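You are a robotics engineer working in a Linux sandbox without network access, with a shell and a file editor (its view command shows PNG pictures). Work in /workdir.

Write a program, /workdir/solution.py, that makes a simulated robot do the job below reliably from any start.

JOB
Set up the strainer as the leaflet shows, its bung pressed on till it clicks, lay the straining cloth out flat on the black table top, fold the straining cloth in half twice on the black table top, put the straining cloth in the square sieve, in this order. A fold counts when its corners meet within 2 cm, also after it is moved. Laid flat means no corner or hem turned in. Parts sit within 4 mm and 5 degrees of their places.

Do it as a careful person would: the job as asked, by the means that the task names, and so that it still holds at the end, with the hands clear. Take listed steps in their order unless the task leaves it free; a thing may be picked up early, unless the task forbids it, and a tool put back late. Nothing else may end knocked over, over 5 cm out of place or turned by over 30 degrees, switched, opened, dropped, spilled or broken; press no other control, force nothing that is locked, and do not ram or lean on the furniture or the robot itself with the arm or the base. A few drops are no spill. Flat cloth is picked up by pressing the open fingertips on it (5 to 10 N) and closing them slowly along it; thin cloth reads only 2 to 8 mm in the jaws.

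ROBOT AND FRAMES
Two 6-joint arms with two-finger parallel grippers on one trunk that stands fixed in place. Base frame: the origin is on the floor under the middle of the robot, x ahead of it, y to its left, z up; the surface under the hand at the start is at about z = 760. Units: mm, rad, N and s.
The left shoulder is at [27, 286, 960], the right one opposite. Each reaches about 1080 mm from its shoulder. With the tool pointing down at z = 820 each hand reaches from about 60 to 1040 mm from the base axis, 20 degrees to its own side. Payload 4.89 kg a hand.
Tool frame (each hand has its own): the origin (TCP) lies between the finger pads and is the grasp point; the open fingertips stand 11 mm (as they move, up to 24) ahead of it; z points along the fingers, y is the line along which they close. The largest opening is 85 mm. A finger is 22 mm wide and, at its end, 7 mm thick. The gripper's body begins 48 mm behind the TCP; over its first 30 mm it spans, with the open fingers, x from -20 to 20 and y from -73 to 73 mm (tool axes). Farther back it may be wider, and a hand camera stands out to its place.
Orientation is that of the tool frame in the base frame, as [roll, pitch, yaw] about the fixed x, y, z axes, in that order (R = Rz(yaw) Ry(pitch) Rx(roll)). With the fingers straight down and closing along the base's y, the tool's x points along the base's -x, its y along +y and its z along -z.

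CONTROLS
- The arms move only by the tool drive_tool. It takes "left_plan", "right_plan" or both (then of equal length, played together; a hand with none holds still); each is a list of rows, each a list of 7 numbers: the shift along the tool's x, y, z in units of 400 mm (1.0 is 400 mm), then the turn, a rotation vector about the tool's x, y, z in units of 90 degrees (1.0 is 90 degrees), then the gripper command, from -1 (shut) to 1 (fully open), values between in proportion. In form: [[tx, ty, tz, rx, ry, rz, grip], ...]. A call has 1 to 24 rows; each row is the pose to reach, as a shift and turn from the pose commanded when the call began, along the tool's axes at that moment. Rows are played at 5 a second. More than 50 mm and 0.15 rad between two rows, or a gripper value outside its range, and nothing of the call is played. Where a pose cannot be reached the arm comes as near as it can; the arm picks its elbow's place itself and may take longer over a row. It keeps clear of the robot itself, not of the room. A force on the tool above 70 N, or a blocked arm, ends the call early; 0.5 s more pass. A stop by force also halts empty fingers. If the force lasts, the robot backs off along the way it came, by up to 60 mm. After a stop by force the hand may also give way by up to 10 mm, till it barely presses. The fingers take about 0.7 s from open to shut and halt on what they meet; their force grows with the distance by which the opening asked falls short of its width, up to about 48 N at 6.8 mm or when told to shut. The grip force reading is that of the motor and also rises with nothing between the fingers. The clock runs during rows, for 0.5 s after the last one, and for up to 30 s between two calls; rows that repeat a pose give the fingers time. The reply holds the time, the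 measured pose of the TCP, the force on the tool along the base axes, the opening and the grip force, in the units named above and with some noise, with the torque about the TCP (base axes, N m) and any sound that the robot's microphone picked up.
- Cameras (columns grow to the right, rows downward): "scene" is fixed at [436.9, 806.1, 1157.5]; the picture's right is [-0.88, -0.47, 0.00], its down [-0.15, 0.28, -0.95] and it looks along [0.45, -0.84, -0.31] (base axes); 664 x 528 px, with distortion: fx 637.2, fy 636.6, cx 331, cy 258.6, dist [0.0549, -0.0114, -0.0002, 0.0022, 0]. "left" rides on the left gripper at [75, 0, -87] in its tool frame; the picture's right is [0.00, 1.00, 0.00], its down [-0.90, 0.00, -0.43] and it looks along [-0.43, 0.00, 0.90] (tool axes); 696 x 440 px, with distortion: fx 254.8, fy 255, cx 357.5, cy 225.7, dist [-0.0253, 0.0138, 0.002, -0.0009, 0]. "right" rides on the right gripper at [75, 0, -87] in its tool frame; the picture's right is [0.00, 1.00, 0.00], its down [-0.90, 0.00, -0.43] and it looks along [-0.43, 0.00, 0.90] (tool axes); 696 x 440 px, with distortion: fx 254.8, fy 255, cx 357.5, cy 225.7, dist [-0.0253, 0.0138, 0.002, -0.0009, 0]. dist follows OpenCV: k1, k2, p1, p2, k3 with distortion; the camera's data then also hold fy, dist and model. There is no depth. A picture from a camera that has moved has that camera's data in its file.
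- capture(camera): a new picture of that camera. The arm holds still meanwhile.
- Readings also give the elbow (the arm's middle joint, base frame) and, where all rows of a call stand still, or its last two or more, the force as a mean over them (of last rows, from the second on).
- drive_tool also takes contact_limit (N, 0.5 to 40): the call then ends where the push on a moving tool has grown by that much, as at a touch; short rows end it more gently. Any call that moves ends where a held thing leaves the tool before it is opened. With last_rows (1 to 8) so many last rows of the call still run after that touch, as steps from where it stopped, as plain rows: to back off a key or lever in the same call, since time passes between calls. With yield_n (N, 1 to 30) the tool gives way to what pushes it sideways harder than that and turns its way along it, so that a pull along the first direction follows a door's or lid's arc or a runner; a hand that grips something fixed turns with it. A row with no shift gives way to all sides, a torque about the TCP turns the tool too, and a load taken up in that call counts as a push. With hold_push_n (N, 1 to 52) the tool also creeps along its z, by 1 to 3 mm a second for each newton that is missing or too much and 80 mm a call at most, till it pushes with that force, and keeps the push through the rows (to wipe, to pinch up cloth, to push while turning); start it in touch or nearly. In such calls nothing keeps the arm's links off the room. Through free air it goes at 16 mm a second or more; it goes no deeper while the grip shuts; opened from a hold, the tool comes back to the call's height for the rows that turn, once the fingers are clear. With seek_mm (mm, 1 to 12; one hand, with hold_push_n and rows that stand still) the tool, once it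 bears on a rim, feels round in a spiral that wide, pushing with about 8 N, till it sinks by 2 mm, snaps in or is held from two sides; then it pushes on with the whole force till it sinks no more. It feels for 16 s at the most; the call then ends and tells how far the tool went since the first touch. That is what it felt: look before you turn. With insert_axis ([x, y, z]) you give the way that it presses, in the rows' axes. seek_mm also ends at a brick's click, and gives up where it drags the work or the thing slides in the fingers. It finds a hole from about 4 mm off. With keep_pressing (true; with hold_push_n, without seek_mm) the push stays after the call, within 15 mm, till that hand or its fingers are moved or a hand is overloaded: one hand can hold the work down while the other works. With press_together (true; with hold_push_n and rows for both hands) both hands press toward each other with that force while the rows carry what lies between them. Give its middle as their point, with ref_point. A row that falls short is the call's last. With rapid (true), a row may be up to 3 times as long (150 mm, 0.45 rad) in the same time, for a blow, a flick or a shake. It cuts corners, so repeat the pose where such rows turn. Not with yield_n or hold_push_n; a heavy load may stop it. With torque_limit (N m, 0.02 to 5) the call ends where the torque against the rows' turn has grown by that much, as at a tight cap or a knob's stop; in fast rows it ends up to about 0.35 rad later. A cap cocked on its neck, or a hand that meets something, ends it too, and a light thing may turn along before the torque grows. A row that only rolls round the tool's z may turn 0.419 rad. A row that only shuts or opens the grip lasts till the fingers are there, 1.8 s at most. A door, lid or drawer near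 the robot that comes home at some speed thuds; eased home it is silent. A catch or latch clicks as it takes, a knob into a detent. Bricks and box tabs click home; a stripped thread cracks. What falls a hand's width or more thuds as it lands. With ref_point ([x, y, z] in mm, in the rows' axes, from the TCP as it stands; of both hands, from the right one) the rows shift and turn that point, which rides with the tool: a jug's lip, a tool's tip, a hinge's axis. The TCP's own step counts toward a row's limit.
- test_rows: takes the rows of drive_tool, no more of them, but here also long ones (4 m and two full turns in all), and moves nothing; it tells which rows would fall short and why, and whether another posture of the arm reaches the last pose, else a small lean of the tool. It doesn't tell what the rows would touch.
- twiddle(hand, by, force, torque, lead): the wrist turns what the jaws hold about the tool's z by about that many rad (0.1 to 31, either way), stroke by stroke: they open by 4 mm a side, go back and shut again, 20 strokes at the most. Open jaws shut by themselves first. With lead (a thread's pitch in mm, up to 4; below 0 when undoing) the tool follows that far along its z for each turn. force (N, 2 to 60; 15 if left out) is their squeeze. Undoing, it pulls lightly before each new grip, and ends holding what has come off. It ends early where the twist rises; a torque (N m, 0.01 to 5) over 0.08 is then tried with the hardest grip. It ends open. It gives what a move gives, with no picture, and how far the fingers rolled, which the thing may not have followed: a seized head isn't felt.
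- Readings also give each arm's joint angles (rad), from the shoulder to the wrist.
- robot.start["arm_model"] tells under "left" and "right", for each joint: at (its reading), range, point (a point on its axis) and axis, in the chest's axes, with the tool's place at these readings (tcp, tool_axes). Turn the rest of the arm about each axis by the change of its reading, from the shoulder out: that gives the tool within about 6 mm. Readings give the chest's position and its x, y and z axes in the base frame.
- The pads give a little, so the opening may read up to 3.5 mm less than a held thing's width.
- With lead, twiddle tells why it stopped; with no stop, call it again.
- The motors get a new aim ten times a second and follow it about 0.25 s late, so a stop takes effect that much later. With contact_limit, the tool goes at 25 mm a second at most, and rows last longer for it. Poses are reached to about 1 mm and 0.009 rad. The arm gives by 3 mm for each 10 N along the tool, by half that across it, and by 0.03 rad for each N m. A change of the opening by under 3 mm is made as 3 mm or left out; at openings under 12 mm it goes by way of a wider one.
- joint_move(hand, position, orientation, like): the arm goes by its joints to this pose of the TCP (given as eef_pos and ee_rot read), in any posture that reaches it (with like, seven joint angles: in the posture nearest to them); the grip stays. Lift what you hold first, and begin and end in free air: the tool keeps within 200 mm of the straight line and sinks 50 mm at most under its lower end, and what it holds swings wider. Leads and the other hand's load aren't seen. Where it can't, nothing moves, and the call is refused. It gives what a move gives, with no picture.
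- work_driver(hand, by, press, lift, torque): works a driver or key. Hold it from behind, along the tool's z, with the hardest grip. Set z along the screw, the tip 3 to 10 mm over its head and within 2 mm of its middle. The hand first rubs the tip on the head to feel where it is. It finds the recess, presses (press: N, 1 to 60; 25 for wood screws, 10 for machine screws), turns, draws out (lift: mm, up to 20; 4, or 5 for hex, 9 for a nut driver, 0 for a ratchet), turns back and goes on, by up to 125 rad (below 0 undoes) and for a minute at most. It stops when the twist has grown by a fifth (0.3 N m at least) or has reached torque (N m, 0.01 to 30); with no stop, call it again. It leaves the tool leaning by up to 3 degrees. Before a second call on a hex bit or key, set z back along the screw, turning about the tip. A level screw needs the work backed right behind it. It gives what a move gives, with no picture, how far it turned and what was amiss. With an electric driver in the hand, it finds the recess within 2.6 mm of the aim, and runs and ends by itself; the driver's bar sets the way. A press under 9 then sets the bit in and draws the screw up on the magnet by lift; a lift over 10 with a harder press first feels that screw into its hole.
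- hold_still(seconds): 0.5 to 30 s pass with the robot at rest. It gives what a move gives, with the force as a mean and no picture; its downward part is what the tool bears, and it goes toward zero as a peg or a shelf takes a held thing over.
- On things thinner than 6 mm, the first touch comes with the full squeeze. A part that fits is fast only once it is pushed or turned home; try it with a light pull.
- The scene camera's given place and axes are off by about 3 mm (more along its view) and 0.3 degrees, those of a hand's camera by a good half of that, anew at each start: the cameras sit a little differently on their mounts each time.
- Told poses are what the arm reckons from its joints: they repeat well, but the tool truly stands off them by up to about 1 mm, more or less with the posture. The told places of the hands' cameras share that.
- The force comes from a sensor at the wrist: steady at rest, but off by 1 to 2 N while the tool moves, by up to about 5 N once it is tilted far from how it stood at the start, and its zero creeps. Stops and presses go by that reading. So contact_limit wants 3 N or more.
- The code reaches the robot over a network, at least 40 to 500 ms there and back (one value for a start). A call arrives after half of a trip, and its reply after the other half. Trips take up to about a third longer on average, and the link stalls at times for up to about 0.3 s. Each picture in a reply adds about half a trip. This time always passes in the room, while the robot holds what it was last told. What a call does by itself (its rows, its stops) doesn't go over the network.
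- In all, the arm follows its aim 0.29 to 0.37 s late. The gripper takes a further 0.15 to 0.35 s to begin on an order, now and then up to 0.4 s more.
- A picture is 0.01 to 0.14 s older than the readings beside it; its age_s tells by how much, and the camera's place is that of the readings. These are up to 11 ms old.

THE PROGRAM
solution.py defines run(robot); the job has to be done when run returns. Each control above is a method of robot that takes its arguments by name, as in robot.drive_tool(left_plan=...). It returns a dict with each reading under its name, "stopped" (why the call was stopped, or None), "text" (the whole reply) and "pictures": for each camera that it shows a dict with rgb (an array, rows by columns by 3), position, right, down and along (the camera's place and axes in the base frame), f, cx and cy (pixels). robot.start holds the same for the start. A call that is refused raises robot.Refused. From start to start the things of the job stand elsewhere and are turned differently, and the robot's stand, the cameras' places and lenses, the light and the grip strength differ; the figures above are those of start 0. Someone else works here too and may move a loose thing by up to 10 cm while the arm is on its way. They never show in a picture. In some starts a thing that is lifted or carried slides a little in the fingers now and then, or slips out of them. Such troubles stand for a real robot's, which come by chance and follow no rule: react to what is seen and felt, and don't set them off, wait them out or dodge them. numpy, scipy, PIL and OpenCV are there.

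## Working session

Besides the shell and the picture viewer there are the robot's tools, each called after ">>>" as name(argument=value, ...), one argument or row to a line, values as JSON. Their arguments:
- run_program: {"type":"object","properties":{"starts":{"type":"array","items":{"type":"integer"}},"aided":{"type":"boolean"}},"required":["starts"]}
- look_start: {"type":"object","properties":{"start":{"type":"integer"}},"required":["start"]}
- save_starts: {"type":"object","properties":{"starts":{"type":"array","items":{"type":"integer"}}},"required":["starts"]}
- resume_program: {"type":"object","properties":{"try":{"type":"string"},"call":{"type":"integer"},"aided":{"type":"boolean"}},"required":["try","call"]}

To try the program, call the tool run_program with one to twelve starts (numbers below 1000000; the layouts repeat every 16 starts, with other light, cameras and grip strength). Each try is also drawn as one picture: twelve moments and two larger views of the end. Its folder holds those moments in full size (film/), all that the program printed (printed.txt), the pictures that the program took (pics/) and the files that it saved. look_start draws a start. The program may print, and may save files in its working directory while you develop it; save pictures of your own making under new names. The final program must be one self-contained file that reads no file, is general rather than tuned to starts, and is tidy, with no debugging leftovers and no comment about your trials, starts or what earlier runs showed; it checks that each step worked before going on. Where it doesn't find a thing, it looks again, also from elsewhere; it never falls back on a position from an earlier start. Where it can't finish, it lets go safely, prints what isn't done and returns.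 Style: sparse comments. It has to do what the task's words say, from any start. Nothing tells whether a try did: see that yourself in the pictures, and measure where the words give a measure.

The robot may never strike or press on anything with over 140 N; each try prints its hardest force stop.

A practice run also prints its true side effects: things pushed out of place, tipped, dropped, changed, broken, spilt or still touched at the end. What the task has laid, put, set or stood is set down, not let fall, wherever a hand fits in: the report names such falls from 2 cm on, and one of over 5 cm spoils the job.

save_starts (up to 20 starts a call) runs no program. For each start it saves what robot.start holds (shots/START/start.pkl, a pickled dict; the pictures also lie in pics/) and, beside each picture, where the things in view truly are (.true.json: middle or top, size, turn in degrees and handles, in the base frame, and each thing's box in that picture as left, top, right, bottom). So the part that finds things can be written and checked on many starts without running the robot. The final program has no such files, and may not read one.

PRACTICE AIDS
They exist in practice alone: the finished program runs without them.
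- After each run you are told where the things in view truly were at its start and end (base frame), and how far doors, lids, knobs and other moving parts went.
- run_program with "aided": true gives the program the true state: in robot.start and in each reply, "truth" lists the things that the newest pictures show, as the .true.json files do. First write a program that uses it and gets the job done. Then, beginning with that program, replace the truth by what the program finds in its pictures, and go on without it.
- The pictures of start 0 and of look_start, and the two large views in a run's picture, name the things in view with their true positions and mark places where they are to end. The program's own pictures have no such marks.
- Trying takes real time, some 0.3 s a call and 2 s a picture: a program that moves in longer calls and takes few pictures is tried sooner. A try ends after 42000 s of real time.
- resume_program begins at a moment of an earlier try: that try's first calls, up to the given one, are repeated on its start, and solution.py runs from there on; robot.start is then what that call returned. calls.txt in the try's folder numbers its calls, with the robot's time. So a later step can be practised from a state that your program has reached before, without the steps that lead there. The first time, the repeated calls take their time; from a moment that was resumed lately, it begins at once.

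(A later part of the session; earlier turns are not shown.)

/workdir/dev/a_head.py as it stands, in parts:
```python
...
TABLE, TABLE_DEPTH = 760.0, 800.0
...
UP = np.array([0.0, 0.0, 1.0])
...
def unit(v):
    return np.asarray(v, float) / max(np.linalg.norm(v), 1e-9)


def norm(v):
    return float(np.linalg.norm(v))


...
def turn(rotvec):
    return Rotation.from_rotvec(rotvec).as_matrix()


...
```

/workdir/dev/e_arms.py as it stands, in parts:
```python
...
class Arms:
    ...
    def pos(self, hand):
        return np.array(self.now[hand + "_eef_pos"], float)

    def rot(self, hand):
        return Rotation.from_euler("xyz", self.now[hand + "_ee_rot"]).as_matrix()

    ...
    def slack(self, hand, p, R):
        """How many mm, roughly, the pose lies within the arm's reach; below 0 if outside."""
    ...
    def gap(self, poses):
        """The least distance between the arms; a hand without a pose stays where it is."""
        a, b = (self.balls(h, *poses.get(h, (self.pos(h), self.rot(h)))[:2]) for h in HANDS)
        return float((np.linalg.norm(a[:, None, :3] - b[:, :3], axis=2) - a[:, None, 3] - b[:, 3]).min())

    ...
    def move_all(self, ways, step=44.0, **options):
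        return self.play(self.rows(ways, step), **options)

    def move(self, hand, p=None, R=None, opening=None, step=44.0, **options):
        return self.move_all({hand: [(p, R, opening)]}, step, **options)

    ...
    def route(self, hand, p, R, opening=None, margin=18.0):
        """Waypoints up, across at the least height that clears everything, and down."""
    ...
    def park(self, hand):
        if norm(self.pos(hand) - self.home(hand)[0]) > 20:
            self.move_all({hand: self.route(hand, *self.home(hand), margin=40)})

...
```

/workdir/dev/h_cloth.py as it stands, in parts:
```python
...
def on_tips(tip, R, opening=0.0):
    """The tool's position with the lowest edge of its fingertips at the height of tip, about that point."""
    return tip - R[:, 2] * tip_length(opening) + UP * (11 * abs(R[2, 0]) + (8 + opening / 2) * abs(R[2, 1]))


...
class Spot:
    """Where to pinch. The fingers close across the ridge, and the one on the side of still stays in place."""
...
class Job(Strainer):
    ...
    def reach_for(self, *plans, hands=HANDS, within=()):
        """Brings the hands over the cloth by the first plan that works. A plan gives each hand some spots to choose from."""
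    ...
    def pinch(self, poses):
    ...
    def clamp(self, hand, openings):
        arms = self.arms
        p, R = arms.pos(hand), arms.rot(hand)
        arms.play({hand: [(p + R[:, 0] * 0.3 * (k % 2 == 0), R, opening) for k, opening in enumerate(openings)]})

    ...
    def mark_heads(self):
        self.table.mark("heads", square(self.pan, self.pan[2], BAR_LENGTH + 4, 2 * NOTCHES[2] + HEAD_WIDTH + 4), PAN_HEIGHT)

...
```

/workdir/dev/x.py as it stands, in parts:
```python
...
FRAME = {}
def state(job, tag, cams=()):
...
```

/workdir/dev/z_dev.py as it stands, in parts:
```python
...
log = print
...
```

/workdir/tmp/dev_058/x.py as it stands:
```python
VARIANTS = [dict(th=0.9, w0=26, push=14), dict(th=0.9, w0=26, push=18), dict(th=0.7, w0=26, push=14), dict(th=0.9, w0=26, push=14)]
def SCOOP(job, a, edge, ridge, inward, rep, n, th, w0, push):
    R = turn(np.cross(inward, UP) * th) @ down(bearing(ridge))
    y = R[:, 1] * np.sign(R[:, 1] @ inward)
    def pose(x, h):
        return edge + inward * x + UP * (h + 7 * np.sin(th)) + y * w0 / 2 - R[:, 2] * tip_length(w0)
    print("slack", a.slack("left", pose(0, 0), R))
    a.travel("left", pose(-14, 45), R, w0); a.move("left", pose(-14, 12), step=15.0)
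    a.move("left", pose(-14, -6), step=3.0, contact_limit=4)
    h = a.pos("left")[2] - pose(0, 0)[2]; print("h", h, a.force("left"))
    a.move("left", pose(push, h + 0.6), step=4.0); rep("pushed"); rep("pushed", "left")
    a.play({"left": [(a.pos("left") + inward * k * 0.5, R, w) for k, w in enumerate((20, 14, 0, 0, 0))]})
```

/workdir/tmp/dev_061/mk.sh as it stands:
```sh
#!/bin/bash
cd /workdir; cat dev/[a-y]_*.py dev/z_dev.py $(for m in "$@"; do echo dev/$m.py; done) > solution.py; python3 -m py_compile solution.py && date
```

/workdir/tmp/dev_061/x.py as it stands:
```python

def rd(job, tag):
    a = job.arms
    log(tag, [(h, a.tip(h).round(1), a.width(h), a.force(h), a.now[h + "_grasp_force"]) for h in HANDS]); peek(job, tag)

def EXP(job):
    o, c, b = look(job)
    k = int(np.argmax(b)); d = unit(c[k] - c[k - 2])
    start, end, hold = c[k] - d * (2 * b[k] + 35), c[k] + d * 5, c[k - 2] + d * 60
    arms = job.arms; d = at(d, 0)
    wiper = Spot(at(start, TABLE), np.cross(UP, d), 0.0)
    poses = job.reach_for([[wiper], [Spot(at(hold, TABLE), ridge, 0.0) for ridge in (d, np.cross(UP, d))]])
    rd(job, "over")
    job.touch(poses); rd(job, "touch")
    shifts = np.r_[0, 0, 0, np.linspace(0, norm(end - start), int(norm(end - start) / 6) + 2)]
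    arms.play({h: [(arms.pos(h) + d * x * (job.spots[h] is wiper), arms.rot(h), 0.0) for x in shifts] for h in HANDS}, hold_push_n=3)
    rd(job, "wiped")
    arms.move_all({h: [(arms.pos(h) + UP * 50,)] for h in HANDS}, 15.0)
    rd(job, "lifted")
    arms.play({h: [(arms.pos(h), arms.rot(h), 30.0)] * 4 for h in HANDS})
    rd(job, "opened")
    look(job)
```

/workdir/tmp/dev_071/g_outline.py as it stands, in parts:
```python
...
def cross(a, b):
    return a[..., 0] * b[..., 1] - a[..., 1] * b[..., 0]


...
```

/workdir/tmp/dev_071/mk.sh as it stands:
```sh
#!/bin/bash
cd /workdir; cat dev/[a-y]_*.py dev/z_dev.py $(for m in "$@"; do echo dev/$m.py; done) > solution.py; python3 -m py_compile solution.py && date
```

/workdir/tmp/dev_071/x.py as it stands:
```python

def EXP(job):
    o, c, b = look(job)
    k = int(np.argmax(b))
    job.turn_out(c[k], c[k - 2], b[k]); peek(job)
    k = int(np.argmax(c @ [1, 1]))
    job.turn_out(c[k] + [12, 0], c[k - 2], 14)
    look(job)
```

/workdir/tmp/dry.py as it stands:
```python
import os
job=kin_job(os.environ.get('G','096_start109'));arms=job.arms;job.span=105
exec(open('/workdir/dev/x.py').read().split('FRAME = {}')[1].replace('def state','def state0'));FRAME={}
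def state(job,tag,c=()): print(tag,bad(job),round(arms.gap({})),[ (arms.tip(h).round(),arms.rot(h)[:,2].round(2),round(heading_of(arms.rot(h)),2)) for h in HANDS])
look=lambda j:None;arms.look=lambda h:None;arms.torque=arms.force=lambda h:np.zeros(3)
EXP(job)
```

View /workdir/tmp/a.png

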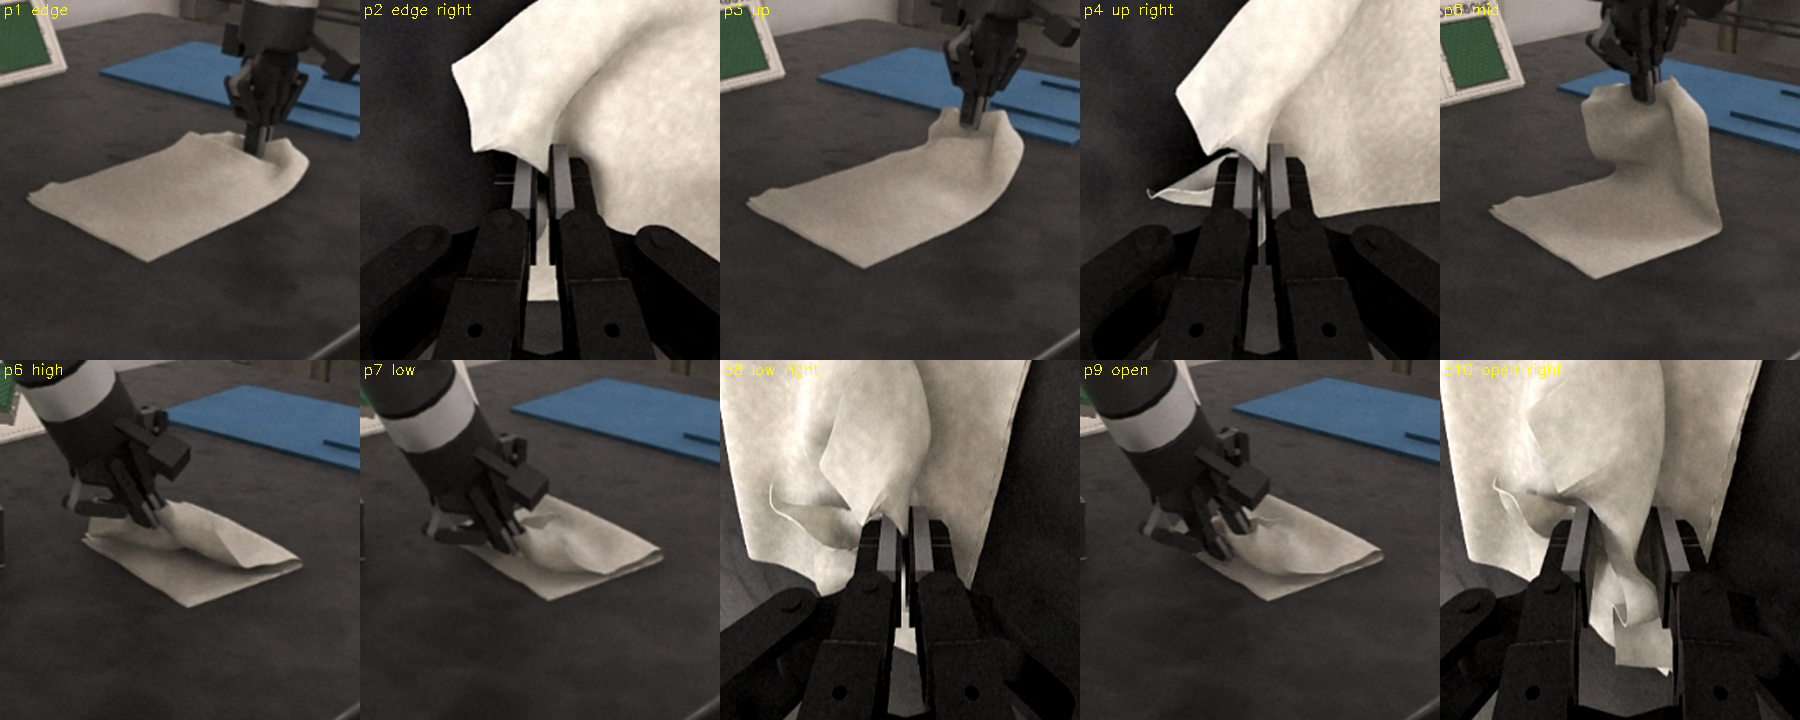

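```bash
cd /workdir
python3 - <<'E'
s=open('/workdir/dev/x.py').read().split("def roll")[0]
s+='''def axes(z, y):
    y = unit(y - z * (y @ z))
    return np.c_[np.cross(y, z), y, z]

def EXP(job):
    arms = job.arms
    C, D, A = np.array([420.5, 219, TABLE]), np.array([421, -96, TABLE]), np.array([580, 222, TABLE])
    u = unit(D - C); v = np.cross(UP, u); FRAME.update(a=C, d=u); job.folds = 1; job.mark_heads()
    P = lambda a, b, z: C + u * a + v * b + UP * z
    arms.park("left")
    poses = job.reach_for([[Spot(P(31, 13, 0), v, 38, u, u)]], hands=["right"])
    job.pinch(poses)
    state(job, "pinch", ["right"])
    apex = P(80, 80, 95)
    R = turn(unit(u + v) * 0.35) @ turn(UP * np.pi / 4) @ arms.rot("right")
    arms.move_all({"right": [(on_tips(P(55, 35, 60), arms.rot("right")),), (apex - R[:, 2] * 24, R)]}, 10.0)
    state(job, "peel", ["right"])
    e = unit(apex - A); y = unit(np.cross(e, UP)); n = np.cross(y, e); n *= np.sign(n[2])
    E = A + e * 78 + n * 6
    options = [axes(-n, s * y) for s in (1, -1)]
    for R in options: log("option", R[:, 0] @ e, arms.slack("left", E + n * 10, R), arms.gap({"left": (E - n * 4, R)}))
    R = max(options, key=lambda R: min(arms.slack("left", E + n * 10, R), arms.gap({"left": (E - n * 4, R)})))
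    arms.move_all({"left": arms.route("left", E + n * 80, R, 56.0) + [(E + n * 45,)]})
    state(job, "near", ["left"])
    arms.move("left", E - n * 4, step=8.0)
    state(job, "in", ["left"])
    job.clamp("left", (44, 32, 20, 13, 0, 0, 0))
    state(job, "shut", ["left"])
    with suppress(Slipped): job.clamp("right", (14, 26, 40, 44))
    with suppress(Slipped): arms.move("right", arms.pos("right") - arms.rot("right")[:, 2] * 50, step=12.0)
    arms.park("right")
    state(job, "alone")
    side = np.sign(arms.rot("left")[:, 1] @ (u + v))
    def pose(s, z, slant):
        R = turn(np.cross(u, UP) * slant) @ axes(-UP, u * side)
        return on_tips(P(s, 78, z), R), R
    arms.move_all({"left": [pose(14, 30, 0.6)]}, 10.0)
    state(job, "flat", ["left"])
    end = norm(D - C) - 10 - 26
    way = [pose(*k) for k in ((35, 62, 0.4), (85, 105, 0.1), (150, 118, -0.25), (225, 92, -0.5), (end, 40, -0.6), (end, 5, -0.6))]
    arms.move_all({"left": way[:3]}, 14.0)
    state(job, "mid")
    arms.move_all({"left": way[3:5]}, 14.0)
    state(job, "high")
    arms.move_all({"left": way[5:]}, 8.0)
    state(job, "low", ["left"])
    with suppress(Slipped): job.clamp("left", (14, 22, 22))
    along = arms.rot("left")[:, 2]
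    arms.move_all({"left": [(arms.pos("left") - along * 14 + u * 26,), (arms.pos("left") + UP * 70 + u * 36,)]}, 8.0)
    state(job, "off")
    look(job)
    state(job, "end")
'''
open('/workdir/dev/x.py','w').write(s)
E
dev/mk.sh stdata m18 x
dev/py < tmp/dry.py
```

```text
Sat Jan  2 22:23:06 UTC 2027
plan [0] [('right', array([434., 188.]), 0.0)]
pinched [('right', 4.0)]
pinch {} 176 [(array([ 440.,  460., 1019.]), array([ 0.,  0., -1.]), 0.0), (array([434., 169., 768.]), array([-0.,  0., -1.]), 0.0)]
peel {} 250 [(array([ 440.,  460., 1019.]), array([ 0.,  0., -1.]), 0.0), (array([501., 139., 855.]), array([ 0.24,  0.24, -0.94]), 0.79)]
option 1.0 289.6870965242689 30.797714978442983
option -1.0 219.02598452687147 61.67250992701997
near {('clear', '?'): -3} 71 [(array([552., 193., 834.]), array([-0.44, -0.46, -0.77]), -2.33), (array([501., 139., 855.]), array([ 0.24,  0.24, -0.94]), 0.79)]
in {('clear', '?'): -24} 62 [(array([531., 170., 796.]), array([-0.44, -0.46, -0.77]), -2.33), (array([501., 139., 855.]), array([ 0.24,  0.24, -0.94]), 0.79)]
shut {('clear', '?'): -8} 62 [(array([529., 169., 792.]), array([-0.44, -0.46, -0.77]), -2.33), (array([501., 139., 855.]), array([ 0.24,  0.24, -0.94]), 0.79)]
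alone {} 596 [(array([529., 169., 792.]), array([-0.44, -0.46, -0.77]), -2.33), (array([ 440., -460., 1008.]), array([ 0.,  0., -1.]), 0.0)]
flat {('slack', '?'): -34, ('clear', '?'): -7} 604 [(array([499., 205., 795.]), array([ 0.  , -0.56, -0.83]), -3.14), (array([ 440., -460., 1008.]), array([ 0.,  0., -1.]), 0.0)]
mid {('slack', '?'): -96} 352 [(array([499.,  69., 880.]), array([-0.  ,  0.25, -0.97]), -3.14), (array([ 440., -460., 1008.]), array([ 0.,  0., -1.]), 0.0)]
high {} 135 [(array([499., -60., 805.]), array([-0.  ,  0.56, -0.83]), -3.14), (array([ 440., -460., 1008.]), array([ 0.,  0., -1.]), 0.0)]
low {} 146 [(array([499., -60., 770.]), array([-0.  ,  0.56, -0.83]), -3.14), (array([ 440., -460., 1008.]), array([ 0.,  0., -1.]), 0.0)]
off {} 97 [(array([499., -96., 840.]), array([-0.  ,  0.56, -0.83]), -3.14), (array([ 440., -460., 1008.]), array([ 0.,  0., -1.]), 0.0)]
end {} 97 [(array([499., -96., 840.]), array([-0.  ,  0.56, -0.83]), -3.14), (array([ 440., -460., 1008.]), array([ 0.,  0., -1.]), 0.0)]
```

```bash
cd /workdir; cat dev/x.py; cat tmp/dry.py; wc -l dev/*.py
```

```text
RUN = int(re.search(r"(\d+)_start", os.getcwd()).group(1))
FRAME = {}
def state(job, tag, cams=()):
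    K = peek(job, str(tag)); a = job.arms
    o, d = FRAME["a"], FRAME["d"]
    Q = np.c_[(K - o) @ d, (K - o) @ np.cross(UP, d), K[:, 2] - TABLE]
    log("RESULT", tag, [(round(a.width(h), 1), round(a.force(h)[2], 1), round(a.tip(h)[2] - TABLE, 1)) for h in HANDS], Q.round().astype(int).tolist(), "gap", int(max(norm(p - q) for p in K for q in K)))
    for h in cams:
        _S["tag"] = f"{tag} {h}"; a.look(h)


def axes(z, y):
    y = unit(y - z * (y @ z))
    return np.c_[np.cross(y, z), y, z]

def EXP(job):
    arms = job.arms
    C, D, A = np.array([420.5, 219, TABLE]), np.array([421, -96, TABLE]), np.array([580, 222, TABLE])
    u = unit(D - C); v = np.cross(UP, u); FRAME.update(a=C, d=u); job.folds = 1; job.mark_heads()
    P = lambda a, b, z: C + u * a + v * b + UP * z
    arms.park("left")
    poses = job.reach_for([[Spot(P(31, 13, 0), v, 38, u, u)]], hands=["right"])
    job.pinch(poses)
    state(job, "pinch", ["right"])
    apex = P(80, 80, 95)
    R = turn(unit(u + v) * 0.35) @ turn(UP * np.pi / 4) @ arms.rot("right")
    arms.move_all({"right": [(on_tips(P(55, 35, 60), arms.rot("right")),), (apex - R[:, 2] * 24, R)]}, 10.0)
    state(job, "peel", ["right"])
    e = unit(apex - A); y = unit(np.cross(e, UP)); n = np.cross(y, e); n *= np.sign(n[2])
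    E = A + e * 78 + n * 6
    options = [axes(-n, s * y) for s in (1, -1)]
    for R in options: log("option", R[:, 0] @ e, arms.slack("left", E + n * 10, R), arms.gap({"left": (E - n * 4, R)}))
    R = max(options, key=lambda R: min(arms.slack("left", E + n * 10, R), arms.gap({"left": (E - n * 4, R)})))
    arms.move_all({"left": arms.route("left", E + n * 80, R, 56.0) + [(E + n * 45,)]})
    state(job, "near", ["left"])
    arms.move("left", E - n * 4, step=8.0)
    state(job, "in", ["left"])
    job.clamp("left", (44, 32, 20, 13, 0, 0, 0))
    state(job, "shut", ["left"])
    with suppress(Slipped): job.clamp("right", (14, 26, 40, 44))
    with suppress(Slipped): arms.move("right", arms.pos("right") - arms.rot("right")[:, 2] * 50, step=12.0)
    arms.park("right")
    state(job, "alone")
    side = np.sign(arms.rot("left")[:, 1] @ (u + v))
    def pose(s, z, slant):
        R = turn(np.cross(u, UP) * slant) @ axes(-UP, u * side)
        return on_tips(P(s, 78, z), R), R
    arms.move_all({"left": [pose(14, 30, 0.6)]}, 10.0)
    state(job, "flat", ["left"])
    end = norm(D - C) - 10 - 26
    way = [pose(*k) for k in ((35, 62, 0.4), (85, 105, 0.1), (150, 118, -0.25), (225, 92, -0.5), (end, 40, -0.6), (end, 5, -0.6))]
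    arms.move_all({"left": way[:3]}, 14.0)
    state(job, "mid")
    arms.move_all({"left": way[3:5]}, 14.0)
    state(job, "high")
    arms.move_all({"left": way[5:]}, 8.0)
    state(job, "low", ["left"])
    with suppress(Slipped): job.clamp("left", (14, 22, 22))
    along = arms.rot("left")[:, 2]
    arms.move_all({"left": [(arms.pos("left") - along * 14 + u * 26,), (arms.pos("left") + UP * 70 + u * 36,)]}, 8.0)
    state(job, "off")
    look(job)
    state(job, "end")
import os
job=kin_job(os.environ.get('G','096_start109'));arms=job.arms;job.span=105
exec(open('/workdir/dev/x.py').read().split('FRAME = {}')[1].replace('def state','def state0'));FRAME={}
def state(job,tag,c=()): print(tag,bad(job),round(arms.gap({})),[ (arms.tip(h).round(),arms.rot(h)[:,2].round(2),round(heading_of(arms.rot(h)),2)) for h in HANDS])
look=lambda j:None;arms.look=lambda h:None;arms.torque=arms.force=lambda h:np.zeros(3)
EXP(job)
   101 dev/a_head.py
   193 dev/b_view.py
    81 dev/base0.py
   283 dev/c_parts.py
    36 dev/cam0.py
    32 dev/chain.py
   119 dev/d_table.py
   251 dev/e_arms.py
   154 dev/exp1.py
   744 dev/f_strainer.py
     5 dev/final.py
    21 dev/free.py
   119 dev/g_outline.py
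   698 dev/h_cloth.py
    28 dev/hang.py
     4 dev/m1.py
    16 dev/m10.py
    39 dev/m11.py
    16 dev/m12.py
    36 dev/m13.py
     8 dev/m14.py
    29 dev/m15.py
    24 dev/m16.py
    27 dev/m17.py
    14 dev/m18.py
    13 dev/m2.py
    24 dev/m3.py
    45 dev/m4.py
    39 dev/m5.py
    18 dev/m6.py
    22 dev/m7.py
     2 dev/m8.py
     8 dev/m9.py
    15 dev/mont.py
    53 dev/old_exp0.py
    26 dev/st.py
    12 dev/stdata.py
   165 dev/t.py
     3 dev/v1.py
     1 dev/v2.py
     1 dev/v3.py
    64 dev/x.py
    15 dev/y_run.py
   103 dev/z_dev.py
  3707 total
```

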